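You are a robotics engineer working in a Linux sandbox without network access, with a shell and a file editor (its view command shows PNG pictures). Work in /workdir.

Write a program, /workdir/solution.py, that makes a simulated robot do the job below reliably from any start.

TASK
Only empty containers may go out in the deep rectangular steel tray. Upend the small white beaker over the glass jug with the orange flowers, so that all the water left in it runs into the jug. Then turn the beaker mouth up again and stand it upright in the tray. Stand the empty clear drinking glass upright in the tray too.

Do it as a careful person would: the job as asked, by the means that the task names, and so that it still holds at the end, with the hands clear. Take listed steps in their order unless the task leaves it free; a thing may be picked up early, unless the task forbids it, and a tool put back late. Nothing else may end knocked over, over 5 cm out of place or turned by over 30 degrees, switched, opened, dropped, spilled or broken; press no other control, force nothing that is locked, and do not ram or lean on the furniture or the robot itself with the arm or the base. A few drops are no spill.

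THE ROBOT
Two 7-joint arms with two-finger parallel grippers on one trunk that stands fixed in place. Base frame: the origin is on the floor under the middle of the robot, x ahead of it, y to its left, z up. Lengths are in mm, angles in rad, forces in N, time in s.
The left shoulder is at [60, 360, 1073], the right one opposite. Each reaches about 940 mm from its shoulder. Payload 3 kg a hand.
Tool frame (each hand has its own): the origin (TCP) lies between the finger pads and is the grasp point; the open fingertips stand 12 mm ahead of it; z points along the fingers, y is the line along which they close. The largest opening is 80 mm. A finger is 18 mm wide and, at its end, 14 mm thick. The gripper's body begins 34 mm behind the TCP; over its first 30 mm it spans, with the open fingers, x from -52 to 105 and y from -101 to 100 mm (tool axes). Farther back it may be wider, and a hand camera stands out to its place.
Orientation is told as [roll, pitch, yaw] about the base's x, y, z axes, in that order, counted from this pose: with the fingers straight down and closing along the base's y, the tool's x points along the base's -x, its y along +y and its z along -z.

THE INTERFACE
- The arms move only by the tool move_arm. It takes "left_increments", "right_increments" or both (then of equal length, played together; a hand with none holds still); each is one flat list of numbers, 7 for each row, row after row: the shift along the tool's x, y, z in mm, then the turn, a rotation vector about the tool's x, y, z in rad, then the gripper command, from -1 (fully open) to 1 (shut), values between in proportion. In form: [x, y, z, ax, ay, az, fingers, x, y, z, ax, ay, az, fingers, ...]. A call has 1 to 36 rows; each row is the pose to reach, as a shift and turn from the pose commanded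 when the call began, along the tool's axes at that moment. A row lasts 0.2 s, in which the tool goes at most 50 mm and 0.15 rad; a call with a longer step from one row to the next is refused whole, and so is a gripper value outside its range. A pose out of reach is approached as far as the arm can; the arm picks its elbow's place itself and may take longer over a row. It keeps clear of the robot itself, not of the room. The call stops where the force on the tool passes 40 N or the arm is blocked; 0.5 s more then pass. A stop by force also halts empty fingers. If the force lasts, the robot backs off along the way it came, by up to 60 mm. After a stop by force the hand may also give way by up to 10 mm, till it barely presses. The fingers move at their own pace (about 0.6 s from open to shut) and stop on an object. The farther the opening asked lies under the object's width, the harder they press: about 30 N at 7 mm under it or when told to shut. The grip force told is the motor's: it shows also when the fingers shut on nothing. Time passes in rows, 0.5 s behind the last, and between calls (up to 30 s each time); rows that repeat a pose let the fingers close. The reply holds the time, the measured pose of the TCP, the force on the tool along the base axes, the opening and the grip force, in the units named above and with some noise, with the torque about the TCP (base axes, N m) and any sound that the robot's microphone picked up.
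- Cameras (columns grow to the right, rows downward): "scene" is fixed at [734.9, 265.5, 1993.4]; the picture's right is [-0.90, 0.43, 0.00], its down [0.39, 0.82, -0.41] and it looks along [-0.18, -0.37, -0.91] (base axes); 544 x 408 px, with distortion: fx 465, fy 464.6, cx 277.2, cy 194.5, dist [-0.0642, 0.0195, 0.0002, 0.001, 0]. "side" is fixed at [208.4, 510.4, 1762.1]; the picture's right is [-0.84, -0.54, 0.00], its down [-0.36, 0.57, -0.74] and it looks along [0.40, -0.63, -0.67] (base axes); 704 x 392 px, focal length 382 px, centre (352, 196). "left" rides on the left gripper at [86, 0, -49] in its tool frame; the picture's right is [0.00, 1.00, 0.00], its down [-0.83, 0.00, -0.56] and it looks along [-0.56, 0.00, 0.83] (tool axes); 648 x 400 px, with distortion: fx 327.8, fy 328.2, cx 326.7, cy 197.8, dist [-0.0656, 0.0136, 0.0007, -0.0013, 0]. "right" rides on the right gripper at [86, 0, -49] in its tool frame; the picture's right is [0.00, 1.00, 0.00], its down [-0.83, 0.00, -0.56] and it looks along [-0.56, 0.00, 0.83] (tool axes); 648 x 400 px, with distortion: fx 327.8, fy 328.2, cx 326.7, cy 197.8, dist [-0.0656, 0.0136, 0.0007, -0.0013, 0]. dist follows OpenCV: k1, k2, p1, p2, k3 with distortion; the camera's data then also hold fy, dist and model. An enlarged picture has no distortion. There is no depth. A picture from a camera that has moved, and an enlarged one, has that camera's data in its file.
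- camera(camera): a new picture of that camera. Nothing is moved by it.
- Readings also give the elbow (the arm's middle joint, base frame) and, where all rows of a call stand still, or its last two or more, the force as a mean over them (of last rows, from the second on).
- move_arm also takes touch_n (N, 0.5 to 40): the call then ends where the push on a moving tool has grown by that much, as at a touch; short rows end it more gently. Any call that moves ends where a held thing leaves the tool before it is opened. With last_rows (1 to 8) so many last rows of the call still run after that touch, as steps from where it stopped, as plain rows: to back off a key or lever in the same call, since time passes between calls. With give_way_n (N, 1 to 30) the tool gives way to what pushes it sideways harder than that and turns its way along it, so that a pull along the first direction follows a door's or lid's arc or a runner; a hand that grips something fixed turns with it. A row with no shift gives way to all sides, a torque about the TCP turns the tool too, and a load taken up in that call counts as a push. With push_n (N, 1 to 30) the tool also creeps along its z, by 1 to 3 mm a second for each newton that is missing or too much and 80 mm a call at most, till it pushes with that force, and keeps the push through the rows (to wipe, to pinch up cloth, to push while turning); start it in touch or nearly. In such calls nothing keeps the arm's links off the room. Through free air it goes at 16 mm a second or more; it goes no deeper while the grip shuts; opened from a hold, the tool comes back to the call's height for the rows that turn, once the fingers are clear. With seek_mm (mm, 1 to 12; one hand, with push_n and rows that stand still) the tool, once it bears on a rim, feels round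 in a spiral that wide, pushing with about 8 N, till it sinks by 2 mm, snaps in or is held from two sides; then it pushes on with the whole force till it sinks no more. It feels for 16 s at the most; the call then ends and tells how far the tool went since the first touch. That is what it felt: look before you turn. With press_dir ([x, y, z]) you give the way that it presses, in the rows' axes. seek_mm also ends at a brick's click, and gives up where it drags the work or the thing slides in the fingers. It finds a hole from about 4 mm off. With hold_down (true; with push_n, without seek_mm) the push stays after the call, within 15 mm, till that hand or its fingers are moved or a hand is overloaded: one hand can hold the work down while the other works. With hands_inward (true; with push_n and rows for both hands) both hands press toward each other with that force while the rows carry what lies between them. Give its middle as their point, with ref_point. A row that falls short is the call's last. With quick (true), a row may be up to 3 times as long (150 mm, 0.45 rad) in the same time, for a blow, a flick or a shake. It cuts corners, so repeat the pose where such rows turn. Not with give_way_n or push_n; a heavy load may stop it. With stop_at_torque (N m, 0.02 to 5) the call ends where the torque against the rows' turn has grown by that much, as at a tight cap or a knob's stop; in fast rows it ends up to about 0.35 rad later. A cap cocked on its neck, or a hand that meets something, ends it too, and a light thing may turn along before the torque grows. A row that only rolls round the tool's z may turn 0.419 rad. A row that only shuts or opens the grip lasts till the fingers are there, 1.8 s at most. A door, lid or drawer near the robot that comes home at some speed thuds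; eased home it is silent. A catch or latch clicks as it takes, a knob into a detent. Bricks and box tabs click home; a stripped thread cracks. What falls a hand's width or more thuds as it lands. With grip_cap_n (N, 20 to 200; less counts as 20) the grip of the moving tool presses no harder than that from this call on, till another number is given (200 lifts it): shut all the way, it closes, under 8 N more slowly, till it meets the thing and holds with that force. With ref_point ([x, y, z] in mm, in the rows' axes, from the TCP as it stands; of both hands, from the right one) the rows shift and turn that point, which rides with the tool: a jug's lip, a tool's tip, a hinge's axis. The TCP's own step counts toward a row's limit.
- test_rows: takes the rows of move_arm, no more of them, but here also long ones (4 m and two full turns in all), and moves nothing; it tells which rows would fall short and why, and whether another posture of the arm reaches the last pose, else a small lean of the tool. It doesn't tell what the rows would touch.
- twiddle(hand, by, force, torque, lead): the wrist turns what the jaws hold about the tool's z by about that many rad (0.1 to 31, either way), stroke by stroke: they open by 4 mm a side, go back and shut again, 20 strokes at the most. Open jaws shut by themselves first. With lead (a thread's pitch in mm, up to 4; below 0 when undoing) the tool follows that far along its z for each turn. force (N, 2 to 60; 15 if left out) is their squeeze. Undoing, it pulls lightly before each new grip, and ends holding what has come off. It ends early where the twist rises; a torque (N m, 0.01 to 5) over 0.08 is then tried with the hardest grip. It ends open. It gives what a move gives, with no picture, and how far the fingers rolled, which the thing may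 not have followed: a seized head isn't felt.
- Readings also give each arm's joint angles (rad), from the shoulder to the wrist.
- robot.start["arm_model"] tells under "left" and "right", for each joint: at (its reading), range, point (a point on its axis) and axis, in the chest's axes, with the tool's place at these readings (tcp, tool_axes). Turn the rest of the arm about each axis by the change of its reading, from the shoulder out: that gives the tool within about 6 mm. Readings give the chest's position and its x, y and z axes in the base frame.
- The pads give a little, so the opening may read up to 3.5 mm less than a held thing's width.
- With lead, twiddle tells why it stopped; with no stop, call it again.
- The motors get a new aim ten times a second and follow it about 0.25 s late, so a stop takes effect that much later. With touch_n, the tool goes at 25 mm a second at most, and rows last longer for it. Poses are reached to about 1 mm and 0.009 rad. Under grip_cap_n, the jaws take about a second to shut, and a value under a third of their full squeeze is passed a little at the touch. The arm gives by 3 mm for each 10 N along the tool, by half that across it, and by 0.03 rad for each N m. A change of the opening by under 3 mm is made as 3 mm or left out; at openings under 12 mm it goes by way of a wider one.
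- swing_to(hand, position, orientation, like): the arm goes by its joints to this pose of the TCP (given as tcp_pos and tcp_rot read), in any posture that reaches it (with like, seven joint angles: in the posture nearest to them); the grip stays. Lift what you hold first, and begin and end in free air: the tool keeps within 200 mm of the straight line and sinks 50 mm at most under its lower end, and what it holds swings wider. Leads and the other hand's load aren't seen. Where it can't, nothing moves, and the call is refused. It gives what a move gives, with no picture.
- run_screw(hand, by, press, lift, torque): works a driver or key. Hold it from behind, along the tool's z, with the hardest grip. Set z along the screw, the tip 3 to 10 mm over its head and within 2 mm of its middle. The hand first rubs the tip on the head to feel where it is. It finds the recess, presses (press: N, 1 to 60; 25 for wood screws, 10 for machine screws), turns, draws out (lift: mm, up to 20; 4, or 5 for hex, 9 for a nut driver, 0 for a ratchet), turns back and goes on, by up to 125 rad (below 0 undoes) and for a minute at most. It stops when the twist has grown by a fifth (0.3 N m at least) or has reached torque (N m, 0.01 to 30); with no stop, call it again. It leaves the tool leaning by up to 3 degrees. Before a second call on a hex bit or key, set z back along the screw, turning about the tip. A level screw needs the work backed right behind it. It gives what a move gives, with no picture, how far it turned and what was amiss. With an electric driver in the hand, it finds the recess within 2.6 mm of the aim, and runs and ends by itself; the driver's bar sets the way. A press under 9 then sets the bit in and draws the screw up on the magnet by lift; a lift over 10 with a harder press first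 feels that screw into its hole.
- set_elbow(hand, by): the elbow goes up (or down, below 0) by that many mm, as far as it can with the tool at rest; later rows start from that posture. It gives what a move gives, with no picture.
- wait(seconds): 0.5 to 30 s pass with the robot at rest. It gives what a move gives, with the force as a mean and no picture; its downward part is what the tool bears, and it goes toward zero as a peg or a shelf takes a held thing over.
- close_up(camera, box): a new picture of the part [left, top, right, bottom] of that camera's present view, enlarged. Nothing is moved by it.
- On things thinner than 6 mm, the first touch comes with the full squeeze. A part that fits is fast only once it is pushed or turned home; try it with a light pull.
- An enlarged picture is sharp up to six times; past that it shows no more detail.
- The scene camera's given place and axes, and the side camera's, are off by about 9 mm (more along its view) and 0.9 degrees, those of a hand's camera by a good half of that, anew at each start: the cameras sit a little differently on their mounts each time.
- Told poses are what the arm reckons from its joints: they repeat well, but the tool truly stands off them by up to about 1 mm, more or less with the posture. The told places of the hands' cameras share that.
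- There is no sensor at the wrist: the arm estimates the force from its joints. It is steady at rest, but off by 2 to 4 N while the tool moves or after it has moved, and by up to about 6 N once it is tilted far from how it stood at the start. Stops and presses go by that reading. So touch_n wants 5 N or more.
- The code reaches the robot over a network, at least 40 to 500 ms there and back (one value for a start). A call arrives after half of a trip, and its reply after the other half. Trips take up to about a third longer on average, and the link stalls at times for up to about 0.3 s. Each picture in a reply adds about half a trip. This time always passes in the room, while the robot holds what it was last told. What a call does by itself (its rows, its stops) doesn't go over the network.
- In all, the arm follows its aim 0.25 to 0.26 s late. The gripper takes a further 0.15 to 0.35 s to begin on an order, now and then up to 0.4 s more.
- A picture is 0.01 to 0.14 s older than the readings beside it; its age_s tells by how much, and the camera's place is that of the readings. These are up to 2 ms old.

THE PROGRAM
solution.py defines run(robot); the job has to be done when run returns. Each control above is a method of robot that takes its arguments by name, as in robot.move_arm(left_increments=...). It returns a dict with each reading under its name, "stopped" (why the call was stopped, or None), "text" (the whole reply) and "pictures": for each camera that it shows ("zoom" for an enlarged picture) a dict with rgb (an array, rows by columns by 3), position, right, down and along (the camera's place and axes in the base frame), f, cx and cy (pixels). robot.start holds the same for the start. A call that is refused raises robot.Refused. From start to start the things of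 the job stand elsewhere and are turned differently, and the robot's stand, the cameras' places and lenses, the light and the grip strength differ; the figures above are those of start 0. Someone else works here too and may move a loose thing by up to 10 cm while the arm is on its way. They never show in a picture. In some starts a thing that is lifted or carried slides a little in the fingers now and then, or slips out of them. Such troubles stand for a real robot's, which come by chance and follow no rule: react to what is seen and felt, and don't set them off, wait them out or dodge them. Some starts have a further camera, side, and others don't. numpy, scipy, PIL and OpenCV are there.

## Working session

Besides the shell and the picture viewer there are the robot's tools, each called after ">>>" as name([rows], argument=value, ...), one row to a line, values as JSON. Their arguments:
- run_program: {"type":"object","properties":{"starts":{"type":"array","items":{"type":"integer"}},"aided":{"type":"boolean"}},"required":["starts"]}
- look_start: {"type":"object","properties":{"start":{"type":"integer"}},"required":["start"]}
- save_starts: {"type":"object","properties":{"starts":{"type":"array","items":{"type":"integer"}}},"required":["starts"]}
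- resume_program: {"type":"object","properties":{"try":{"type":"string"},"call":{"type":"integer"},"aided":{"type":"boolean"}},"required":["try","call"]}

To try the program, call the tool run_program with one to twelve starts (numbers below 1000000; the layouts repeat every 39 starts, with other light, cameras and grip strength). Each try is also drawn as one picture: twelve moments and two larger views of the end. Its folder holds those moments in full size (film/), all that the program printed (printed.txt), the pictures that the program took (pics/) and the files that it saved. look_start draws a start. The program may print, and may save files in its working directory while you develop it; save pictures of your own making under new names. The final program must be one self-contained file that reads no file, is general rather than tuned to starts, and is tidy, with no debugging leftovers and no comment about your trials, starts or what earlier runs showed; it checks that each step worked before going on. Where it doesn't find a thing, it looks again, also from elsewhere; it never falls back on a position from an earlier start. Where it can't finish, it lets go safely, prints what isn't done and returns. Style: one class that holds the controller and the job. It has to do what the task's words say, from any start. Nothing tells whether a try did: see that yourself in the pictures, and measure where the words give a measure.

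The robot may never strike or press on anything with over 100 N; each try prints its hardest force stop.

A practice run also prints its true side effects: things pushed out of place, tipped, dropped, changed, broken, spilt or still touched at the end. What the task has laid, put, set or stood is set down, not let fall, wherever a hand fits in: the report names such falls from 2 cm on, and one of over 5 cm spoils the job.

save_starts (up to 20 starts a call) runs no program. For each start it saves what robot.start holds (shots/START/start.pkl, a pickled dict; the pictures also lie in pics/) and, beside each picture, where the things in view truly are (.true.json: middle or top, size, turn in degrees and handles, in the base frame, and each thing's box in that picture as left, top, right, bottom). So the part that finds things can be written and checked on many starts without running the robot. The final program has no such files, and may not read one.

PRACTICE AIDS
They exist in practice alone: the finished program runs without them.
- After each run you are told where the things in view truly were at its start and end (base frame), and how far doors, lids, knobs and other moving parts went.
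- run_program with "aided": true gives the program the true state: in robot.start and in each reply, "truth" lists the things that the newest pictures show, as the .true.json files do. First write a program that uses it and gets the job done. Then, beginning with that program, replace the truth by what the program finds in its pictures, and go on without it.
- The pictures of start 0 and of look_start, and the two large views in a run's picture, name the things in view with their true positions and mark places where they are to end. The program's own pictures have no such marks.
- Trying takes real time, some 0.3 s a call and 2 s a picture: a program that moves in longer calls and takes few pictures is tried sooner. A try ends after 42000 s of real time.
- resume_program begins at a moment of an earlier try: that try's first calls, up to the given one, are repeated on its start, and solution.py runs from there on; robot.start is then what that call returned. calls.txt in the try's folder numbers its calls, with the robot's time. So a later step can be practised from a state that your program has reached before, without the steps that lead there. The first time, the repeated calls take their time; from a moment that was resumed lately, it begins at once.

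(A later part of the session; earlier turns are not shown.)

```bash
cd /workdir && wc -l main.py dev.py && cat main.py
```

```text
  801 main.py
   39 dev.py
  840 total
"""Empty the beaker into the jug, then stand the beaker and the glass in the tray.

The things are found by their rims. One Kalman filter joins the sightings of
all cameras and learns how each camera sits on its mount; stereo from the hand
cameras maps the rest of the bench. The beaker is upended in a grip from the
side, stood down, and taken again from above, since only that grip fits into
the tray. The glass is as wide as the open jaws and is taken by its wall.

Lengths are in mm, angles in rad. A pose is (x, y, z, yaw, dip, roll): the
fingers point along yaw and by dip below the level, and roll is the turn about
them, 0 with the hand's camera underneath.
"""
from itertools import product

import cv2
import numpy as np
from numpy.linalg import norm
from scipy import ndimage
from scipy.spatial import cKDTree
from scipy.spatial.transform import Rotation

HANDS = ("right", "left")
INWARD = {"right": 1, "left": -1}
CAMERAS = HANDS + ("scene", "side")

BENCH = 940.0
TRAY_FLOOR = BENCH + 4
WORK_MIDDLE, WORK_SPAN = (640, 0), (420, 620)

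# A thing's outline runs round a core rectangle, which is a point for round
# things. Counted from the core, "rim" is the distance of the visible rim and
# "wall" the range that is solid. "cell" is the grid on which it is sought.
SHAPES = {
    "tray": dict(height=75, core=(96.5, 61.7), rim=19.0, wall=(12, 23), cell=2.0),
    "beaker": dict(height=75, core=(0, 0), rim=27.8, wall=(0, 29), cell=0.8),
    "glass": dict(height=92, core=(0, 0), rim=38.5, wall=(0, 40), cell=0.8),
    "jug": dict(height=166, core=(0, 0), rim=50.7, wall=(0, 62), cell=0.9),
}

# The filter's state: shift and turn of each camera, then x, y of each thing.
STATE = {name: slice(6 * i, 6 * i + 6) for i, name in enumerate(CAMERAS)}
STATE.update({name: slice(24 + 2 * i, 26 + 2 * i) for i, name in enumerate(SHAPES)})
MOUNT_SPREAD = np.array([6.0, 6.0, 12.0, 0.011, 0.011, 0.011])
CHANCE_MATCH = 0.2      # share of a rim that any texture seems to show
SEEN = 0.38             # support by which a thing counts as seen

# Grips from above: the TCP's offsets from the thing's axis along the jaws,
# the openings to come and to leave with, and the widths that mean a hold.
OPEN = 80.0
TOP_GRIPS = {
    "beaker": dict(offsets=(0.0,), come=OPEN, leave=72.0, hold=(48.0, 60.0)),
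    "glass": dict(offsets=(37.0, -37.0), come=40.0, leave=24.0, hold=(1.2, 12.0)),
}
TOP_DEPTH = 23          # of the TCP under the rim
SLOTS = {"beaker": 52, "glass": 44}     # from the tray's middle, along it

SIDE_HEIGHT, SIDE_DIP = 52, 0.25        # the grip from the side
POUR_HEIGHT = BENCH + SHAPES["jug"]["height"] + 124     # lets the hand roll over the jug
BEAKER_TAPER = 0.14     # growth of its width with height, which tells a slide
THROW = 6               # how far the water flies on beyond the lip

# The hand without its fingers, as x, y, z ranges in the tool frame.
HAND_BOXES = (((-52, 32), (-102, 102), (-105, -34)),
              ((32, 106), (-25, 25), (-85, -34)),
              ((-50, 50), (-50, 50), (-260, -105)))
LINK_RADIUS = 60
REST_JOINTS = np.array([0.1, -0.7, 0.0, 1.7, 0.0, 2.1, 0.0])
STRAIGHT_ELBOW = 0.62   # the elbow's angle at full reach
DOWN = np.pi / 2


class Job:
    """The controller and the job. A step that doesn't work raises RuntimeError."""

    def __init__(self, robot):
        self.robot = robot
        self.reading = robot.start
        self.cameras = [name for name in CAMERAS if name in robot.start["pictures"]]
        self.opening = dict.fromkeys(HANDS, OPEN)
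        self.pose = {hand: np.array([*self.reading[hand + "_tcp_pos"],
                                     self.reading[hand + "_tcp_rot"][2], DOWN, 0.0])
                     for hand in HANDS}
        self.rest = {hand: self.mirrored(hand, (300, -330, 1430, 0.2, DOWN, 0))
                     for hand in HANDS}
        self.hull = np.vstack([self.surface(box) for box in HAND_BOXES])

        self.mean = np.zeros(32)
        self.cov = np.diag(np.r_[np.kron([0.58, 0.58, 1, 1], MOUNT_SPREAD), np.zeros(8)] ** 2)
        self.yaw = {}                               # of each thing that is found
        self.floor = dict.fromkeys(SHAPES, BENCH)   # what each thing stands on
        self.clutter = None                         # all else on the bench
        self.front = np.inf                         # the bench reaches at least this near
        self.held = None                            # hand, thing, and pose it was taken at
        self.poured = False

    # ---------------------------------------------------------------- geometry

    @staticmethod
    def turn(vector):
        return Rotation.from_rotvec(vector).as_matrix()

    @staticmethod
    def heading(yaw):
        return np.array([np.cos(yaw), np.sin(yaw)])

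    @staticmethod
    def axes(pose):
        return Rotation.from_euler("ZYZ", [pose[3], DOWN + pose[4], pose[5]]).as_matrix()

    @staticmethod
    def mirrored(hand, pose):
        """A pose of the right hand, for either hand."""
        return np.array(pose, float) * ([1, INWARD[hand]] * 3)

    @staticmethod
    def at_height(pose, height):
        return np.r_[pose[:2], height, pose[3:]]

    def shifted(self, pose, offset):
        """The pose moved along its own tool axes."""
        return np.r_[pose[:3] + self.axes(pose) @ offset, pose[3:]]

    @staticmethod
    def steps(path, shift, twist):
        """The poses after a path's first, at most shift and twist apart."""
        poses = []
        for start, end in zip(path, path[1:]):
            change = end - start
            count = max(1, norm(change[:3]) / shift, abs(change[3:]).sum() / twist)
            poses.extend(np.linspace(start, end, int(np.ceil(count)) + 1)[1:])
        return poses

    @staticmethod
    def surface(box):
        """Points all over the faces of a box."""
        points = np.array(list(product(*(np.linspace(low, high, (high - low) // 18 + 2)
                                         for low, high in box))))
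        return points[(points[..., None] == box).any((1, 2))]

    def from_shoulder(self, hand, point):
        """Distance and bearing of a point, in plan."""
        x, y = np.subtract(point[:2], self.robot.start["arm_model"][hand]["point"][0][:2])
        return np.hypot(x, y), np.arctan2(y, x)

    # ------------------------------------------------------------------ seeing

    def place(self, name):
        return self.mean[STATE[name]].copy()

    def top(self, name):
        return self.floor[name] + SHAPES[name]["height"]

    def outlook(self, camera, picture):
        """Place and axes of a picture's camera, with its mount error put right."""
        axes = np.column_stack([picture[key] for key in ("right", "down", "along")])
        error = self.mean[STATE[camera]]
        return picture["position"] + axes @ error[:3], axes @ self.turn(error[3:])

    def sample(self, camera, picture, image, points):
        """The image's values at points of the room, and which points it shows."""
        origin, axes = self.outlook(camera, picture)
        x, y, depth = np.moveaxis(((points - origin) @ axes).astype("f4"), -1, 0)
        x, y = (np.clip(side / np.maximum(depth, 1), -3, 3) for side in (x, y))
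        k1, k2, p1, p2, k3 = map(float, picture.get("dist", np.zeros(5)))
        r2 = x * x + y * y
        gain = 1 + r2 * (k1 + r2 * (k2 + r2 * k3)) + 2 * (p1 * y + p2 * x)
        u = picture["cx"] - 0.5 + picture["f"] * (x * gain + p2 * r2)
        v = picture["cy"] - 0.5 + picture.get("fy", picture["f"]) * (y * gain + p1 * r2)
        rows, columns = image.shape
        shown = (depth > 1) & (u > 2) & (u < columns - 3) & (v > 2) & (v < rows - 3)
        values = cv2.remap(image, u.astype("f4"), v.astype("f4"), cv2.INTER_CUBIC,
                           borderMode=cv2.BORDER_REPLICATE)
        return values, shown

    @staticmethod
    def grey(picture, blur):
        return cv2.GaussianBlur(np.log(np.float32(picture["rgb"]).mean(2) + 20), (0, 0), blur)

    @staticmethod
    def off_core(name, offsets, yaw):
        """Way from a thing's core to points; x, y are held as complex numbers."""
        length, width = SHAPES[name]["core"]
        local = offsets * np.exp(-1j * yaw)
        nearest = np.clip(local.real, -length, length) + 1j * np.clip(local.imag, -width, width)
        return (local - nearest) * np.exp(1j * yaw)

    def sight(self, name, camera, picture, middle, span):
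        """Spots near middle where the picture's edges run along the thing's rim."""
        shape, level = SHAPES[name], self.top(name)
        cell = shape["cell"]
        extent = shape["rim"] + np.hypot(*shape["core"]) + 5 * cell
        xs, ys = (np.arange(m - s - extent, m + s + extent, cell) for m, s in zip(middle, span))
        origin, axes = self.outlook(camera, picture)
        blur = max(0.3, 0.5 * cell * picture["f"] / norm(origin - [*middle, level]))
        grid = np.stack(np.broadcast_arrays(xs[:, None], ys, level), -1)
        plan, shown = self.sample(camera, picture, self.grey(picture, blur), grid)

        # Edge directions as double angles: bright and dark rims match alike.
        gx, gy = cv2.Scharr(plan, -1, 0, 1) / 32, cv2.Scharr(plan, -1, 1, 0) / 32
        power, cos2, sin2 = (cv2.GaussianBlur(part, (0, 0), 0.7) for part in
                             (gx * gx + gy * gy, gx * gx - gy * gy, 2 * gx * gy))
        weight = shown / (power + 1e-4 * cell)
        cos2, sin2 = cos2 * weight, sin2 * weight

        steps = cell * np.arange(-int(extent / cell), int(extent / cell) + 1)
        match, yaws = np.zeros_like(plan), np.zeros_like(plan)
        for yaw in np.linspace(0, np.pi, 60 if any(shape["core"]) else 1, endpoint=False):
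            way = self.off_core(name, steps[:, None] + 1j * steps, yaw)
            line = np.exp(-0.25 * ((abs(way) - shape["rim"]) / cell) ** 2)
            kernel = line / line.sum() * np.exp(2j * np.angle(way))
            score = (cv2.filter2D(cos2, -1, np.float32(kernel.real))
                     + cv2.filter2D(sin2, -1, np.float32(kernel.imag)))
            yaws[score > match] = yaw
            match = np.maximum(match, score)

        peaks = (match > CHANCE_MATCH) & (match == cv2.dilate(match, np.ones((11, 11))))
        peaks &= (abs(grid[..., :2] - middle) <= span).all(-1)
        best = np.argsort(-match[peaks])[:20]
        spots = list(zip(match[peaks][best], grid[peaks][best], yaws[peaks][best]))
        return dict(camera=camera, origin=origin, axes=axes, spots=spots)

    def restarted(self, name, place, spread):
        """The filter's state with all that it knew of one thing replaced."""
        mean, cov, own = self.mean.copy(), self.cov.copy(), STATE[name]
        mean[own] = place
        cov[own, :] = cov[:, own] = 0
        cov[own, own] = spread ** 2 * np.eye(2)
        return mean, cov

    def weigh(self, name, sightings, mean, cov):
        """Feed a filter state with the spot of each sighting that suits it best."""
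        support, heading = 0.0, 0j
        for sighting in sightings:
            mount, axes, options = STATE[sighting["camera"]], sighting["axes"], []
            for score, point, yaw in sighting["spots"]:
                ray = point - sighting["origin"]
                onto_rim = np.column_stack([np.eye(2), -ray[:2] / ray[2]])
                slope = np.zeros((2, len(mean)))
                slope[:, STATE[name]] = np.eye(2)
                slope[:, mount] = -onto_rim @ np.hstack([axes, np.cross(axes.T, ray).T])
                miss = point[:2] - mean[STATE[name]] - slope[:, mount] @ (mean - self.mean)[mount]
                noise = (1.4 * SHAPES[name]["cell"]) ** 2 * onto_rim @ onto_rim.T
                trust = np.linalg.inv(slope @ cov @ slope.T + noise)
                merit = (score - CHANCE_MATCH) * (1 - miss @ trust @ miss / 20)
                if merit > 0:
                    options.append((merit, yaw, miss, slope, trust))
            if options:
                merit, yaw, miss, slope, trust = max(options, key=lambda option: option[0])
                gain = cov @ slope.T @ trust
                mean, cov = mean + gain @ miss, cov - gain @ slope @ cov
                cov = (cov + cov.T) / 2
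                support += merit
                heading += merit ** 2 * np.exp(2j * yaw)
        return dict(support=support, mean=mean, cov=cov, place=mean[STATE[name]],
                    yaw=np.angle(heading) / 2)

    def guesses(self, name, sightings):
        """Distinct places on which sightings agree, the best first, whatever was known before."""
        ranked = sorted((s for s in sightings if s["spots"]), key=lambda s: -s["spots"][0][0])
        tried, distinct = [], []
        for first in ranked:
            others = [s for s in ranked if s is not first]
            for spot in first["spots"][:5]:
                tried.append(self.weigh(name, [dict(first, spots=[spot])] + others,
                                        *self.restarted(name, spot[1][:2], 200)))
        for guess in sorted(tried, key=lambda guess: -guess["support"]):
            if all(norm(guess["place"] - other["place"]) > 20 for other in distinct):
                distinct.append(guess)
        return distinct

    def believe(self, name, guess):
        self.mean, self.cov, self.yaw[name] = guess["mean"], guess["cov"], guess["yaw"]

    def picture(self, camera):
        return self.robot.camera(camera=camera)["pictures"][camera]

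    def close_ups(self, name, cameras, middle, span):
        """Sightings from new enlarged pictures, by each camera that has the place in view."""
        for camera in cameras:
            point, lens = np.r_[middle, self.top(name)], self.robot.start["pictures"][camera]
            if camera in HANDS:
                now, axes_now = self.measured(camera, self.reading)
                then, axes_then = self.measured(camera, self.robot.start)
                point = then + axes_then @ axes_now.T @ (point - now)
            origin, axes = self.outlook(camera, lens)
            x, y, depth = (point - origin) @ axes
            scale, size = lens["f"] / max(depth, 1), np.shape(lens["rgb"])[1::-1]
            pixel = np.array([lens["cx"] + scale * x, lens["cy"] + scale * y])
            if (pixel > 0).all() and (pixel < size).all():
                half = scale * (span + SHAPES[name]["rim"] + SHAPES[name]["core"][0])
                box = np.clip([pixel - half, pixel + half], 0, size).astype(int)
                reply = self.robot.close_up(camera=camera, box=box.ravel().tolist())
                yield self.sight(name, camera, reply["pictures"]["zoom"], middle, (span, span))

    def survey(self, elsewhere=False):
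        """Look over the whole bench, find the four things and map what else stands there."""
        views, triples = [], {}
        change = np.array([50, 30, -70, 0.15, 0, 0]) * elsewhere
        for hand in HANDS:
            self.park(hand)
        for hand in HANDS:
            rest = self.mirrored(hand, self.rest[hand])
< truncated lines 307-501 >
...oulder(hand, place)[0]
                    options.append((merit, hand, take[1], put[1]))
            for _, hand, take, put in sorted(options, key=lambda option: -option[0]):
                over, across = self.at_height(take, height), self.at_height(put, height)
                path = [over, take, over, across, put]
                if self.path_room(hand, path, grip["leave"], name) > 3 and self.in_reach(hand, path):
                    return hand, take, put, height
        return None

    def side_approach(self, place, yaw):
        """Poses from high up into the side grip on a beaker standing at place."""
        roll = np.pi * np.sign(yaw[1])
        grip = self.shifted(np.r_[place, BENCH + SIDE_HEIGHT - 1, sum(yaw), SIDE_DIP, roll], (0, 0, -4))
        before = self.shifted(grip, (0, 0, -60))
        high = self.at_height(before, POUR_HEIGHT + 20) * [1, 1, 1, 1, 1, 0.75]
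        return [high, self.at_height(before, grip[2] + 95), before, grip]

    def tipping(self, hand, slant, short, lip):
        """Poses that upend the beaker, its lip staying over the jug.

        The hand stands at slant to its arm, which keeps the wrist bent, and
        tips the beaker to that side. It aims short of the jug's middle by
        short; lip is the height of the rim over the grip.
        """
        bearing, way = self.from_shoulder(hand, self.place("jug"))[1], np.sign(slant)
        aim = self.place("jug") - short * self.heading(bearing)
        aside = self.heading(bearing + slant + way * np.pi / 2)
        poses = []
        for tilt in np.linspace(0, np.pi, 9):
            out = (lip + THROW) * np.sin(tilt) + SHAPES["beaker"]["rim"] * max(0, np.cos(tilt))
            dip = np.interp(tilt, [1.9, np.pi], [SIDE_DIP, -0.1])
            poses.append(np.r_[aim - out * aside, POUR_HEIGHT, bearing + slant, dip,
                               way * (np.pi - tilt)])
        poses[0][:2] -= 25 * self.heading(bearing)
        return poses

    def level_carry(self, hand, start, end):
        """Poses at pouring height on which the hand's slant to its arm changes evenly."""
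        poses = np.linspace(self.at_height(start, POUR_HEIGHT), self.at_height(end, POUR_HEIGHT), 6)
        bearings = np.array([self.from_shoulder(hand, pose)[1] for pose in poses])
        poses[:, 3] += bearings - np.linspace(bearings[0], bearings[-1], len(poses))
        return list(poses)

    def plan_tippings(self):
        """For each hand and side that can pour: hand, slant, and how far it aims short."""
        lip, found = SHAPES["beaker"]["height"] - SIDE_HEIGHT, []
        for hand, way in product(HANDS, (1, -1)):
            for short, slant in product((0, 6, 12, 18), (0.4, 0.3, 0.55, 0.75)):
                path = self.tipping(hand, way * slant, short, lip)[::-1]
                if self.path_room(hand, path, OPEN, "beaker") > 8 and self.in_reach(hand, path):
                    found.append((hand, way * slant, short))
                    break
        return [tip for tip in found if tip[2] <= max(6, min(other[2] for other in found))]

    def plan_pour(self, place, tippings):
        """Hand, approach, slant and short aim for pouring a beaker at place; or None."""
        lip, options = SHAPES["beaker"]["height"] - SIDE_HEIGHT, []
        for (hand, slant, short), angle in product(tippings, np.arange(0.25, 1.4, 0.1)):
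            yaw = self.from_shoulder(hand, place)[1], np.copysign(angle, slant)
            approach = self.side_approach(place, yaw)
            room = min(min(self.hand_room(pose, OPEN, "beaker")) for pose in approach[2:])
            if room > 12:
                options.append((min(room, 35) - 15 * abs(angle - 0.5) - short,
                                hand, approach, slant, short))
        for _, hand, approach, slant, short in sorted(options, key=lambda option: -option[0]):
            tipping = self.tipping(hand, slant, short, lip)
            path = approach + self.level_carry(hand, approach[-1], tipping[0]) + tipping[1:]
            if self.path_room(hand, path, OPEN, "beaker") > 8 and self.in_reach(hand, path):
                return hand, approach, slant, short
        return None

    def free_places(self, name, near):
        """Places at the front of the bench with room round them, the nearest first."""
        across = [self.place(other)[1] for other in SHAPES]
        places = np.array(list(product(self.front + np.array([55, 95, 135]),
                                       np.arange(min(across) - 150, max(across) + 150, 35))))
        free = [place for place in places if self.room(np.array([[*place, BENCH]]), name) > 70]
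        return sorted(free, key=lambda place: norm(place - near))

    # ------------------------------------------------------------------ moving

    @staticmethod
    def measured(hand, reading):
        turn = Rotation.from_euler("xyz", reading[hand + "_tcp_rot"]).as_matrix()
        return np.array(reading[hand + "_tcp_pos"]), turn * [-1, 1, -1]

    def width(self, hand):
        return self.reading[hand + "_gripper_width"]

    def rows(self, hand, poses):
        """Rows of move_arm for poses, from where the hand stands."""
        position, axes = self.measured(hand, self.reading)
        return np.array([[*(pose[:3] - position) @ axes,
                          *Rotation.from_matrix(axes.T @ self.axes(pose)).as_rotvec(),
                          1 - 2 * self.opening[hand] / OPEN] for pose in poses])

    def move(self, hand, path, shift=36, twist=0.13, **options):
        """Follow a path to its end. With touch_n, tell whether a touch ended it early."""
        poses = self.steps([self.pose[hand], *path], shift, twist)
        for first in range(0, len(poses), 34):
            part = poses[first:first + 34]
            rows = self.rows(hand, part)
            if norm(rows[0, 3:6]) > 0.14:
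                rows = np.vstack([np.linspace([0] * 6 + [rows[0, 6]], rows[0], 4)[1:3], rows])
            self.reading = self.robot.move_arm(
                **{hand + "_increments": rows.ravel().tolist()}, **options)
            misses = norm(self.rows(hand, part) * [1, 1, 1, 150, 150, 150, 0], axis=1)
            stopped = self.reading["stopped"]
            if stopped or misses[-1] > 14:
                self.pose[hand] = np.r_[self.reading[hand + "_tcp_pos"], part[misses.argmin()][3:]]
                self.check_hold()
                if stopped and "touch_n" in options:
                    return True
                raise RuntimeError(f"the {hand} arm stopped: {stopped or 'short of its aim'}")
            self.pose[hand] = part[-1]
            self.check_hold()
        return False

    def grip(self, hand, opening):
        self.opening[hand] = opening
        row = [0.0] * 6 + [1 - 2 * opening / OPEN]
        self.reading = self.robot.move_arm(**{hand + "_increments": row * 2})

    def check_hold(self):
        if self.held:
            hand, name, _ = self.held
            narrow, wide = TOP_GRIPS[name]["hold"]
            if not narrow < self.width(hand) < wide:
                self.held = None
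                raise RuntimeError(f"the {name} is not in the fingers")

    def take(self, hand, name, approach):
        """Follow an approach whose last pose is the grip, looking at the thing on the way."""
        planned = self.place(name)
        *stations, entry, grip = approach
        change = np.zeros(6)
        for station in stations:
            self.move(hand, [station + change], shift=25)
            self.confirm(name, hand)
            change[:2] = self.place(name) - planned
        self.move(hand, [entry + change], shift=20)
        if self.move(hand, [grip + change], shift=5, touch_n=10):
            raise RuntimeError(f"the hand met something on its way to the {name}")
        self.grip(hand, 0)
        self.held = hand, name, grip + change
        self.check_hold()

    def set_down(self, hand, pose, opening):
        """Lower what the hand holds till it stands, wherever it sits in the fingers, and let go."""
        self.move(hand, [self.at_height(pose, pose[2] + 25)], shift=20)
        last = np.inf
        while self.move(hand, [self.at_height(pose, pose[2] - 8)], shift=2, touch_n=6):
            height = self.pose[hand][2]
            if height < pose[2] + 3 or last - height < 3:
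                break
            last = height
        self.held = None
        self.grip(hand, opening)

    def park(self, hand):
        """Go straight up clear of the things, then to rest."""
        pose = self.pose[hand]
        if abs(pose[4] - DOWN) < 0.1:
            clear = self.at_height(pose, max(pose[2], BENCH + 165))
        else:
            clear = self.at_height(pose, max(pose[2], POUR_HEIGHT))
        if norm(pose - self.rest[hand]) > 0:
            self.move(hand, [clear, self.rest[hand]])

    def make_safe(self):
        """Stand what is held back where it was taken, and take both hands away."""
        if self.held:
            hand, name, taken = self.held
            pose = self.pose[hand]
            if taken[4] == DOWN:
                height = max(pose[2], BENCH + 165)
                path = [self.at_height(pose, height), self.at_height(taken, height)]
            else:
                path = self.level_carry(hand, np.r_[pose[:4], taken[4:]], taken)
            if norm(pose[:2] - taken[:2]) > 10:
                self.move(hand, path, shift=28)
            self.set_down(hand, taken, TOP_GRIPS[name]["come"])
        for hand in HANDS:
            self.park(hand)
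            if self.opening[hand] != OPEN:
                self.grip(hand, OPEN)

    # ----------------------------------------------------------------- the job

    def transfer(self, name, target, floor, plan):
        """Take a thing from above and stand it at target."""
        hand, take, put, height = plan
        self.opening[hand] = TOP_GRIPS[name]["come"]
        self.move(hand, [self.at_height(take, height)])
        self.take(hand, name, [self.shifted(take, (-20, 0, -TOP_DEPTH - 48)),
                               self.shifted(take, (0, 0, -TOP_DEPTH - 22)), take])
        self.move(hand, [self.at_height(self.pose[hand], height)], shift=20)
        self.move(hand, [self.at_height(put, height)], shift=28)
        if floor == TRAY_FLOOR:
            self.confirm("tray")
        self.set_down(hand, put, TOP_GRIPS[name]["leave"])
        self.floor[name] = floor
        self.mean, self.cov = self.restarted(name, target, 5)
        self.move(hand, [self.at_height(self.pose[hand], height)], shift=20)
        self.confirm(name, hand)
        self.opening[hand] = OPEN
        self.park(hand)

    def prepare_pour(self):
        """Plan the pour; stand the beaker elsewhere first if no hand can pour it from its place."""
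        self.find("jug")
        self.find("beaker")
        tippings = self.plan_tippings()
        if plan := self.plan_pour(self.place("beaker"), tippings):
            return plan
        for place in self.free_places("beaker", self.place("beaker")):
            if self.plan_pour(place, tippings) and (plan := self.plan_transfer("beaker", place, BENCH)):
                self.transfer("beaker", place, BENCH, plan)
                if plan := self.plan_pour(self.place("beaker"), tippings):
                    return plan
        raise RuntimeError("no hand can bring the beaker over the jug")

    def pour(self):
        """Upend the beaker over the jug, turn it back and stand it down."""
        if self.poured:
            return
        hand, approach, slant, short = self.prepare_pour()
        self.move(hand, approach[:1])
        self.take(hand, "beaker", [approach[1], approach[2], approach[2], approach[3]])
        grip, first_width = self.pose[hand], self.width(hand)
        lip = SHAPES["beaker"]["height"] - SIDE_HEIGHT
        carry = self.level_carry(hand, grip, self.tipping(hand, slant, short, lip)[0])
        self.move(hand, carry, shift=28)
        self.confirm("jug")

        lip -= np.clip((self.width(hand) - first_width) / BEAKER_TAPER, -15, 15)
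        tipping = self.tipping(hand, slant, short, lip)
        self.move(hand, tipping[:2], twist=0.1)
        self.move(hand, tipping[2:6], twist=0.05)
        self.move(hand, tipping[6:] + 6 * tipping[-1:], twist=0.1)
        self.poured = True

        self.move(hand, tipping[-2::-1] + carry[::-1])
        self.set_down(hand, grip, OPEN)
        before = self.shifted(self.pose[hand], (0, 0, -60))
        self.move(hand, [before, self.at_height(before, approach[1][2])], shift=20)
        self.confirm("beaker", hand, spread=5)
        self.move(hand, [approach[0], self.rest[hand]])

    def slots(self, name):
        """Places in the tray for a thing, the better first."""
        middle, along = self.place("tray"), self.heading(self.yaw["tray"])
        if name == "glass":
            taken = np.sign((self.place("beaker") - middle) @ along)
            return [middle - taken * SLOTS["glass"] * along]

        def stretch(end):
            return max(self.from_shoulder("right", middle + end * SLOTS["beaker"] * along)[0],
                       self.from_shoulder("left", middle - end * SLOTS["glass"] * along)[0] - 30)
        return [middle + end * SLOTS["beaker"] * along for end in sorted((1, -1), key=stretch)]

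    def in_tray(self, name):
        offset = (self.place(name) - self.place("tray")) @ [1, 1j]
        return abs(self.off_core("tray", offset, self.yaw["tray"])) < 1

    def stow(self, name):
        """Stand a thing in the tray, and see it standing there with the hands away."""
        self.find("tray")
        self.find(name)
        if self.in_tray(name):
            return
        for slot in self.slots(name):
            if plan := self.plan_transfer(name, slot, TRAY_FLOOR):
                self.transfer(name, slot, TRAY_FLOOR, plan)
                return
        raise RuntimeError(f"no hand can bring the {name} into the tray")

    def attempt(self, step):
        """Do a step; after a trouble, let go safely and begin it anew."""
        for count in range(6):
            try:
                self.make_safe()
                if count == 5:
                    break
                if self.clutter is None:
                    self.survey(elsewhere=count % 2 == 1)
                step()
                return True
            except (RuntimeError, self.robot.Refused) as trouble:
                print(f"Trouble: {trouble}.")
        return False

    def run(self):
        steps = {"emptying the beaker into the jug": self.pour,
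                 "standing the beaker in the tray": lambda: self.stow("beaker"),
                 "standing the glass in the tray": lambda: self.stow("glass")}
        for done, step in enumerate(steps.values()):
            if not self.attempt(step):
                print("Not done: " + "; ".join(list(steps)[done:]) + ".")
                return
        print("Done: the beaker is emptied and stands in the tray with the glass.")


def run(robot):
    Job(robot).run()
```

```bash
cd /workdir && cat dev.py ed.py t3.py rep.py lg.sh truth.py cv.py; ls; ls runs
```

```text
import time as _t, traceback as _tb
np.set_printoptions(precision=2,suppress=True,linewidth=200)
class _Proxy:
    def __init__(s,r): s._r=r; s.start=r.start; s.Refused=r.Refused; s.T={}; s._note(r.start)
    def _note(s,rep):
        for t in rep.get('truth',[]):
            n={'beaker of detergent':'beaker','glass jug':'jug','wash tray':'tray','tumbler':'glass'}.get(t['name'])
            if n: s.T[n]=t
    def xy(s,n):
        if n not in s.T: return np.full(2,np.nan)
        t=s.T[n]; c=np.array(t.get('centre',t.get('top'))[:2],float)
        return c+24*Job.heading(np.radians(t['yaw'])) if n=='jug' else c
    def __getattr__(s,k):
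        def f(**kw):
            rep=getattr(s._r,k)(**kw); s._note(rep)
            if k=='test_rows' and 'every row' not in rep['text']: print('  TEST',rep['text'][:260].replace('\n',' '))
            return rep
        return f
def _wrap(name,after):
    f=getattr(Job,name)
    def g(s,*a,**k):
        try: r=f(s,*a,**k)
        except RuntimeError: after(s,'RAISED',*a,**k); raise
        after(s,r,*a,**k); return r
    setattr(Job,name,g)
def _mv(s,r,h,*a,**k):
    R=s.reading; print('  mv %.0f'%R['time_s'],h[0],s.pose[h],'e%.1f'%norm(s.pose[h][:3]-R[h+'_tcp_pos']),'q',np.array(R[h+'_joint angles']),'F',R[h+'_wrist_force'],'w',s.width(h),r or '',(R['stopped'] or '')[-60:],[(k,v) for k,v in R.items() if k not in s.robot.start and 'joints allow' not in k] or '')
_wrap('move',_mv); _wrap('grip',_mv)
_wrap('believe',lambda s,r,n,g:print('BEL',n,'sup %.2f'%g['support'],g['place'],'err',g['place']-s.robot.xy(n),'yaw %.0f'%np.degrees(g['yaw'])))
_wrap('guesses',lambda s,r,n,S:print('   gs',n,''.join(x['camera'][:2]+',' for x in S) if len(S)<5 else len(S),[(round(float(g['support']),2),*g['place'].astype(int).tolist()) for g in r[:3]]))
_wrap('plan_tippings',lambda s,r:print('TIP',r))
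_wrap('prepare_pour',lambda s,r:print('POUR',r if r=='RAISED' else (r[0],r[1][-1],r[2:])))
_wrap('plan_transfer',lambda s,r,*a:print('TRANSFER',a,r))
_wrap('map_clutter',lambda s,r,*a:np.save('clutter.npy',s.clutter.data))
def run(robot):
    t0=_t.process_time()
    Job(_Proxy(robot)).run(); print('cpu %.0f'%(_t.process_time()-t0)); print(' '*3000)
def ed(*pairs,f='/workdir/main.py'):
    s=open(f).read()
    for a,b in zip(pairs[::2],pairs[1::2]):
        assert s.count(a)==1,(s.count(a),a)
        s=s.replace(a,b)
    open(f,'w').write(s)
def fn(name,new,f='/workdir/main.py'):
    import re
    s=open(f).read(); a=s.index('    def %s('%name); m=re.search(r'\n\n(    def |    @|    # ---|\ndef )',s[a:])
    open(f,'w').write(s[:a]+new.strip('\n')+s[a+m.start():])
import sys,time,glob,json
exec(open('main.py').read())
from truth import truth,start
np.set_printoptions(precision=2,suppress=True,linewidth=200)
class Fake:
    Refused=KeyError
    def __init__(s,n): s.start=start(n)
    def test_rows(s,**k): return {'text':'ok'}
def setup(n,move=None):
    j=Job(Fake(n)); t=truth(n)
    for k in SHAPES: j.mean[STATE[k]]=t[k]; j.yaw[k]=t['trayyaw'] if k=='tray' else 0
    for k in SHAPES: j.front=min(j.front,t[k][0]-abs(j.heading(j.yaw[k]))@SHAPES[k]['core']-SHAPES[k]['rim'])
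    j.clutter=cKDTree(np.array([[2000,0,0.]])); j.pose=dict(j.rest); j.find=lambda n:0; j.log=[]
    def tr(name,target,floor,plan):
        h,a,b,z=plan; j.log.append('%s %s z%d sl %.1f>%.1f r%d>%d rm %s %s%s'%(name[0],h[0],z,a[3]-j.from_shoulder(h,a)[1],b[3]-j.from_shoulder(h,b)[1],j.from_shoulder(h,a)[0],j.from_shoulder(h,b)[0],int(min(j.hand_room(a,TOP_GRIPS[name]['come'],name))),int(min(j.hand_room(b,TOP_GRIPS[name]['leave'],name))),'' if floor>BENCH else ' STAGE'+str(target.round())))
        j.mean[STATE[name]]=target; j.floor[name]=floor
    j.transfer=tr
    return j
def play(j):
    try:
        h,ap,sl,sh=j.prepare_pour(); j.log.append('POUR %s d%.2f sl%.2f short%d'%(h[0],ap[-1][3]-j.from_shoulder(h,ap[-1])[1],sl,sh))
        j.stow('beaker'); j.stow('glass')
    except RuntimeError as e: j.log.append('FAIL '+str(e))
if __name__=='__main__':
  for n in range(39):
    j=setup(n); t0=time.time(); play(j); print(n,*j.log,'%.0fs'%(time.time()-t0),sep=' | ',flush=True)
import sys,glob,re
for d in sorted(glob.glob(f'runs/{int(sys.argv[1]):03d}_*'),key=lambda d:int(d.split('start')[1])):
    L=open(d+'/printed.txt').read().splitlines(); s=int(d.split('start')[1]); o=[]
    for l in L:
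        m=re.match(r'\s+gs (\w+) \d+ \[\(([\d.]+).*?\), \(([\d.]+)',l)
        if m and m[1]!='tray' and float(m[2])<2*float(m[3]): o.append(f'{m[1][0]}{m[2]}/{m[3]}')
        if l.startswith('POUR'): o.append('pour '+l[7]+re.sub(r'.*\]\), ','',l))
        if l.startswith('TRANSFER') and '940.0)' in l: o.append('stage' if not l.endswith('None') else '-')
        if l.startswith(('Trouble','Not done','Traceback')) or 'Error' in l: o.append('\n     '+l[:170])
        if l.startswith('Done'): o.append('DONE')
    e=[max(abs(float(x)) for x in m.split()) for m in re.findall(r'err \[(.*?)\]','\n'.join(L))]
    print(s,f'({s%39})' if s>38 else '','T%d'%sum('TEST' in l for l in L),'maxerr %.0f'%max(e,default=0),*o)
#!/bin/bash
# lg.sh run start pattern before after
grep -m${6:-1} -B$4 -A$5 -E "$3" runs/$(printf %03d $1)_start$2/printed.txt | sed -e 's/  */ /g' -e "s/\[('left_mean.*//" -e 's/ose now lies.*//' | cut -c1-${W:-200}; echo ----
import json,glob,pickle,numpy as np
def truth(s):
    th={}
    for f in glob.glob(f'/workdir/shots/{s%39}/pics/*.true.json'):
        for t in json.load(open(f))['things']: th.setdefault(t['name'],t)
    j=th['glass jug']; a=np.radians(j['yaw'])
    return dict(beaker=np.array(th['beaker of detergent']['centre'][:2]),glass=np.array(th['tumbler']['centre'][:2]),
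      jug=np.array(j['centre'][:2])+24*np.array([np.cos(a),np.sin(a)]),jugyaw=a,tray=np.array(th['wash tray']['top'][:2]),trayyaw=np.radians(th['wash tray']['yaw']))
def start(s): return pickle.load(open(f'/workdir/shots/{s}/start.pkl','rb'))
if __name__=='__main__':
    R=np.array([60,-360]);L=np.array([60,360]);n=np.linalg.norm
    for s in range(39):
        t=truth(s); print(s,'jug R %.0f L %.0f | beaker R %.0f L %.0f | tray R %.0f L %.0f | glass R %.0f L %.0f'%tuple(n(t[k]-S) for k in('jug','beaker','tray','glass') for S in(R,L)))
import json,cv2,numpy as np
def load(f):
    p=json.load(open(f[:-4]+'.json')); p={k:(np.array(v) if isinstance(v,list) else v) for k,v in p.items()}
    p['rgb']=cv2.imread(f)[:,:,::-1].copy(); return p
def proj(p,P):
    d=np.asarray(P,float)-p['position']; z=d@p['along']; x=d@p['right']/z; y=d@p['down']/z
    if 'dist' in p:
        k1,k2,p1,p2,k3=p['dist']; r=x*x+y*y; k=1+r*(k1+r*(k2+r*k3))
        x,y=x*k+2*p1*x*y+p2*(r+2*x*x),y*k+p1*(r+2*y*y)+2*p2*x*y
    return p['cx']+p['f']*x,p['cy']+p.get('fy',p['f'])*y
def ortho(p,c,z,half,res):
    a=np.arange(-half,half+1e-6,res); X,Y=np.meshgrid(c[0]-a,c[1]-a,indexing='ij')
    u,v=proj(p,np.stack([X,Y,np.full_like(X,z)],-1))
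    return cv2.remap(p['rgb'],(u-.5).astype('f4'),(v-.5).astype('f4'),cv2.INTER_LINEAR)
c2.pkl
cl.py
cv.py
dev.py
ed.py
exp_base.py
h1.py
h2.py
k1.py
kin.py
lg.sh
main.py
mont.py
old
p1.py
p2.py
pics
pm.py
qs.py
rep.py
runs
shots
solution.py
start0
summ.py
t0.py
t1.py
t2.py
t3.py
t4.py
truth.py
v
003_start0
004_start0
005_start0
005_start14
005_start19
005_start2
005_start22
005_start23
005_start27
005_start30
005_start36
005_start37
005_start5
005_start7
006_start2
007_start1
007_start14
007_start19
007_start22
007_start27
007_start3
007_start30
007_start37
007_start4
007_start5
007_start7
007_start9
008_start10
008_start18
008_start21
008_start23
008_start28
008_start31
008_start36
008_start5
009_start0
010_start10
010_start14
010_start19
010_start20
010_start22
010_start23
010_start28
010_start36
010_start4
010_start5
010_start7
010_start9
011_start10
```

```bash
cd /workdir && sed -n 298,510p main.py
```

```text
        change = np.array([50, 30, -70, 0.15, 0, 0]) * elsewhere
        for hand in HANDS:
            self.park(hand)
        for hand in HANDS:
            rest = self.mirrored(hand, self.rest[hand])
            tour = [self.mirrored(hand, pose + change) for pose in (
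                rest + [0, 70, 0, 0, 0, 0], rest, rest + [70, 0, 0, 0, 0, 0],
                (500, -250, 1420, 0.3, 1.1, -DOWN), (690, -150, 1420, 0.3, 0.75, -np.pi))]
            for pose in tour:
                self.move(hand, [pose])
                views.append((hand, self.picture(hand)))
            triples[hand] = [picture for _, picture in views[-5:-2]]
            self.move(hand, [tour[-2], self.rest[hand]])
        views += [(camera, self.picture(camera)) for camera in self.cameras[2:]]
        for name in SHAPES:
            self.identify(name, views)
            length, width = SHAPES[name]["core"]
            depth = abs(self.heading(self.yaw[name])) @ [length, width] + SHAPES[name]["rim"]
            self.front = min(self.front, self.place(name)[0] - depth)
        self.map_clutter(np.vstack([self.stereo(hand, *triples[hand]) for hand in HANDS]))

    def identify(self, name, views):
        """Find a thing anywhere on the bench; look closely at whatever comes near it."""
        wide = [self.sight(name, *view, WORK_MIDDLE, WORK_SPAN) for view in views]
        rivals, checked = self.guesses(name, wide), []
        for rival in rivals[:4]:
            if rival["support"] > 0.55 * rivals[0]["support"]:
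                near = [self.sight(name, *view, rival["place"], (30, 30)) for view in views]
                near += self.close_ups(name, self.cameras, rival["place"], 45)
                checked.append(self.weigh(name, near, rival["mean"], rival["cov"]) | {"of": rival})
        best = max(checked, key=lambda guess: guess["support"], default=None)
        if best is None or best["support"] < 3 * SEEN:
            raise RuntimeError(f"the {name} is not seen standing on the bench")
        self.believe(name, best["of"])

    def stereo(self, hand, beside, middle, ahead):
        """Points of the room at which three pictures of one hand agree."""
        details = [(picture, self.grey(picture, 1) - self.grey(picture, 3))
                   for picture in (middle, beside, ahead)]
        origin, axes = self.outlook(hand, middle)
        v, u = np.indices(details[0][1].shape)
        rays = np.dstack([u - middle["cx"], v - middle["cy"], np.full(u.shape, middle["f"])]) @ axes.T
        rays /= -rays[..., 2:]
        own, _ = self.sample(hand, *details[0], origin + 500 * rays)
        best, drops = np.zeros_like(own), np.zeros_like(own)
        for drop in 1 / np.linspace(1 / origin[2], 1 / (origin[2] - BENCH - 240), 80):
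            match = 1.0
            for detail in details[1:]:
                other, shown = self.sample(hand, *detail, origin + drop * rays)
                power = cv2.blur(own * own + other * other, (11, 11)) + 2e-4
                match = np.minimum(match, 2 * shown * cv2.blur(own * other, (11, 11)) / power)
            drops[match > best] = drop
            best = np.maximum(best, match)
        return (origin + drops[..., None] * rays)[best > 0.75]

    def map_clutter(self, points):
        """Keep the dense points that belong to none of the four things, as solid columns."""
        edges = [np.arange(self.front - 30, 1200, 8), np.arange(-900, 900, 8),
                 np.arange(BENCH + 14, BENCH + 240, 8)]
        count = np.histogramdd(points, edges)[0]
        cells = np.stack(np.meshgrid(*(edge[:-1] + 4 for edge in edges), indexing="ij"), -1)
        solid = (count > 0) & (27 * ndimage.uniform_filter(count, 3) > 40)
        for name in SHAPES:
            solid[solid] = self.gap(name, cells[solid], filled=True) > 28
        solid = np.logical_or.accumulate(solid[..., ::-1], axis=2)[..., ::-1]
        self.clutter = cKDTree(cells[solid])

    def confirm(self, name, hand=None, spread=2.5):
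        """Check that a thing stands where it is thought to, first with that hand's camera."""
        cov, own = self.cov.copy(), STATE[name]
        cov[own, own] += spread ** 2 * np.eye(2)
        cameras = sorted(self.cameras, key=lambda camera: (camera != hand, camera in HANDS))
        sightings = []
        for sighting in self.close_ups(name, cameras, self.place(name), 60):
            sightings.append(sighting)
            here = self.weigh(name, sightings, self.mean, cov)
            rivals = [0.75 * guess["support"] for guess in self.guesses(name, sightings)
                      if norm(guess["place"] - here["place"]) > 4]
            if here["support"] > max([SEEN] + rivals):
                self.believe(name, here)
                return
        raise RuntimeError(f"the {name} is not seen where it was expected")

    def find(self, name):
        """Look round a thing's last place till it is seen standing still; else seek it anew."""
        for _ in range(6):
            last = self.place(name)
            sightings = list(self.close_ups(name, self.cameras, last, 125))
            here = self.weigh(name, sightings, self.mean, self.cov)
            guesses = self.guesses(name, sightings)
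            if not guesses or guesses[0]["support"] < SEEN:
                break
            if here["support"] > max(SEEN, 0.7 * guesses[0]["support"]):
                self.believe(name, here)
                return
            self.believe(name, guesses[0])
        self.survey(elsewhere=True)

    # ---------------------------------------------------------------- planning

    def arm(self, hand, joints):
        """Points of the seven joints and the TCP; axes of the joints and of the tool."""
        model = self.robot.start["arm_model"][hand]
        points = np.vstack([model["point"], model["tcp"]]) + self.robot.start["chest position"]
        axes = np.vstack([model["axis"], model["tool_axes"]])
        turns = self.turn(axes[:7] * (joints - model["at"])[:, None])
        for i in reversed(range(7)):
            points[i + 1:] = points[i] + (points[i + 1:] - points[i]) @ turns[i].T
            axes[i + 1:] = axes[i + 1:] @ turns[i].T
        return points, axes

    def solve(self, hand, pose, joints):
        """Joint angles near the given ones, elbow up, that reach a pose; else None."""
        low, high = (np.array(self.robot.start["arm_model"][hand]["range"]) + [0.06, -0.06]).T
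        low[3] = STRAIGHT_ELBOW
        wanted = self.axes(pose)
        for _ in range(25):
            points, axes = self.arm(hand, joints)
            miss = np.r_[(pose[:3] - points[7]) / 300,
                         Rotation.from_matrix(wanted @ axes[7:]).as_rotvec()]
            if norm(miss) < 0.003:
                return joints
            slope = np.vstack([np.cross(axes[:7], points[7] - points[:7]).T / 300, axes[:7].T])
            slope[:, 2] = 0
            change = slope.T @ np.linalg.solve(slope @ slope.T + 5e-4 * np.eye(6), miss)
            joints = np.clip(joints + change / max(1, abs(change).max() / 0.4), low, high)
        return None

    def gap(self, name, points, filled=False):
        """Distance of each point from one of the four things."""
        inner, outer = SHAPES[name]["wall"]
        out = abs(self.off_core(name, (points[:, :2] - self.place(name)) @ [1, 1j], self.yaw[name]))
        aside = out - np.clip(out, 0 if filled else inner, outer)
        return np.hypot(aside, np.maximum(0, points[:, 2] - self.top(name)))

    def room(self, points, handled):
        """Least distance from the points to what stands on the bench, but for one thing."""
        gaps = [self.gap(name, points) for name in SHAPES if name != handled]
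        return np.min(gaps + [self.clutter.query(points, distance_upper_bound=100)[0]])

    def hand_room(self, pose, opening, handled):
        """The room round the fingers, and that round the rest of the hand."""
        fingers = np.array([(x, way * (opening / 2 + y), z) for way, x in product((1, -1), (10, -10))
                            for y, z in ((0, 12), (15, 12), (22, -10), (28, -22))])
        return [self.room(pose[:3] + part @ self.axes(pose).T, handled)
                for part in (fingers, self.hull)]

    def path_room(self, hand, path, opening, handled):
        """The least room of hand and arm on a path from rest; below 0 if out of reach."""
        joints, least = REST_JOINTS, np.inf
        for pose in self.steps([self.rest[hand], *path], 60, 0.35):
            joints = self.solve(hand, pose, joints)
            if joints is None:
                return -1.0
            points, axes = self.arm(hand, joints)
            links = np.vstack([np.linspace(points[3], points[5], 6), points[6],
                               points[5] + 65 * axes[5], points[5] - 65 * axes[5]])
            arm_room = min(self.room(links, handled), links[:, 2].min() - BENCH) - LINK_RADIUS
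            least = min(least, arm_room, *self.hand_room(pose, opening, handled))
        return least

    def in_reach(self, hand, path):
        """Whether the robot itself finds that it can follow a path from here."""
        coarse = 1.0
        while len(poses := self.steps([self.pose[hand], *path], 200 * coarse, 0.7 * coarse)) > 36:
            coarse *= 1.2
        rows = self.rows(hand, poses).ravel().tolist()
        return "fall short" not in self.robot.test_rows(**{hand + "_increments": rows})["text"]

    def top_grip(self, hand, name, place, floor, offset, opening, height):
        """The roomiest pose from above for a thing standing at place, with its merit."""
        options = []
        for slant in np.linspace(-1.8, 1.8, 19):
            yaw = self.from_shoulder(hand, place)[1] + slant
            level = floor + SHAPES[name]["height"] - TOP_DEPTH
            pose = self.shifted(np.r_[place, level, yaw, DOWN, 0], (0, offset, 0))
            rooms = np.minimum(self.hand_room(pose, opening, name), 22)
            strain = max(0, self.from_shoulder(hand, pose)[0] - 640)
            if rooms.min() > 3:
                options.append((rooms.sum() - 3 * abs(slant) - 0.08 * strain, pose))
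        for merit, pose in sorted(options, key=lambda option: -option[0]):
            if self.path_room(hand, [self.at_height(pose, height), pose], opening, name) > 3:
                return merit, pose
        return None

    def plan_transfer(self, name, target, floor):
        """Hand, poses to take and to put at, and height to carry a thing at; or None."""
        shape, grip, place = SHAPES[name], TOP_GRIPS[name], self.place(name)
        outline = shape["rim"] * self.heading(np.arange(0, 2 * np.pi, 0.4)).T
        track = (np.linspace(place, target, 30)[:, None] + outline).reshape(-1, 2)
        for height in BENCH + np.array([195, 165, 280]):
            foot = np.full(len(track), height + TOP_DEPTH - shape["height"])
            if self.room(np.c_[track, foot], name) < 15:
                continue
            options = []
            for hand, offset in product(HANDS, grip["offsets"]):
                take = self.top_grip(hand, name, place, self.floor[name], offset, grip["come"], height)
                put = take and self.top_grip(hand, name, target, floor, offset, grip["leave"], height)
                if put:
                    merit = take[0] + put[0] - 0.01 * self.from_shoulder(hand, place)[0]
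                    options.append((merit, hand, take[1], put[1]))
            for _, hand, take, put in sorted(options, key=lambda option: -option[0]):
                over, across = self.at_height(take, height), self.at_height(put, height)
                path = [over, take, over, across, put]
                if self.path_room(hand, path, grip["leave"], name) > 3 and self.in_reach(hand, path):
                    return hand, take, put, height
        return None

    def side_approach(self, place, yaw):
        """Poses from high up into the side grip on a beaker standing at place."""
        roll = np.pi * np.sign(yaw[1])
        grip = self.shifted(np.r_[place, BENCH + SIDE_HEIGHT - 1, sum(yaw), SIDE_DIP, roll], (0, 0, -4))
        before = self.shifted(grip, (0, 0, -60))
```

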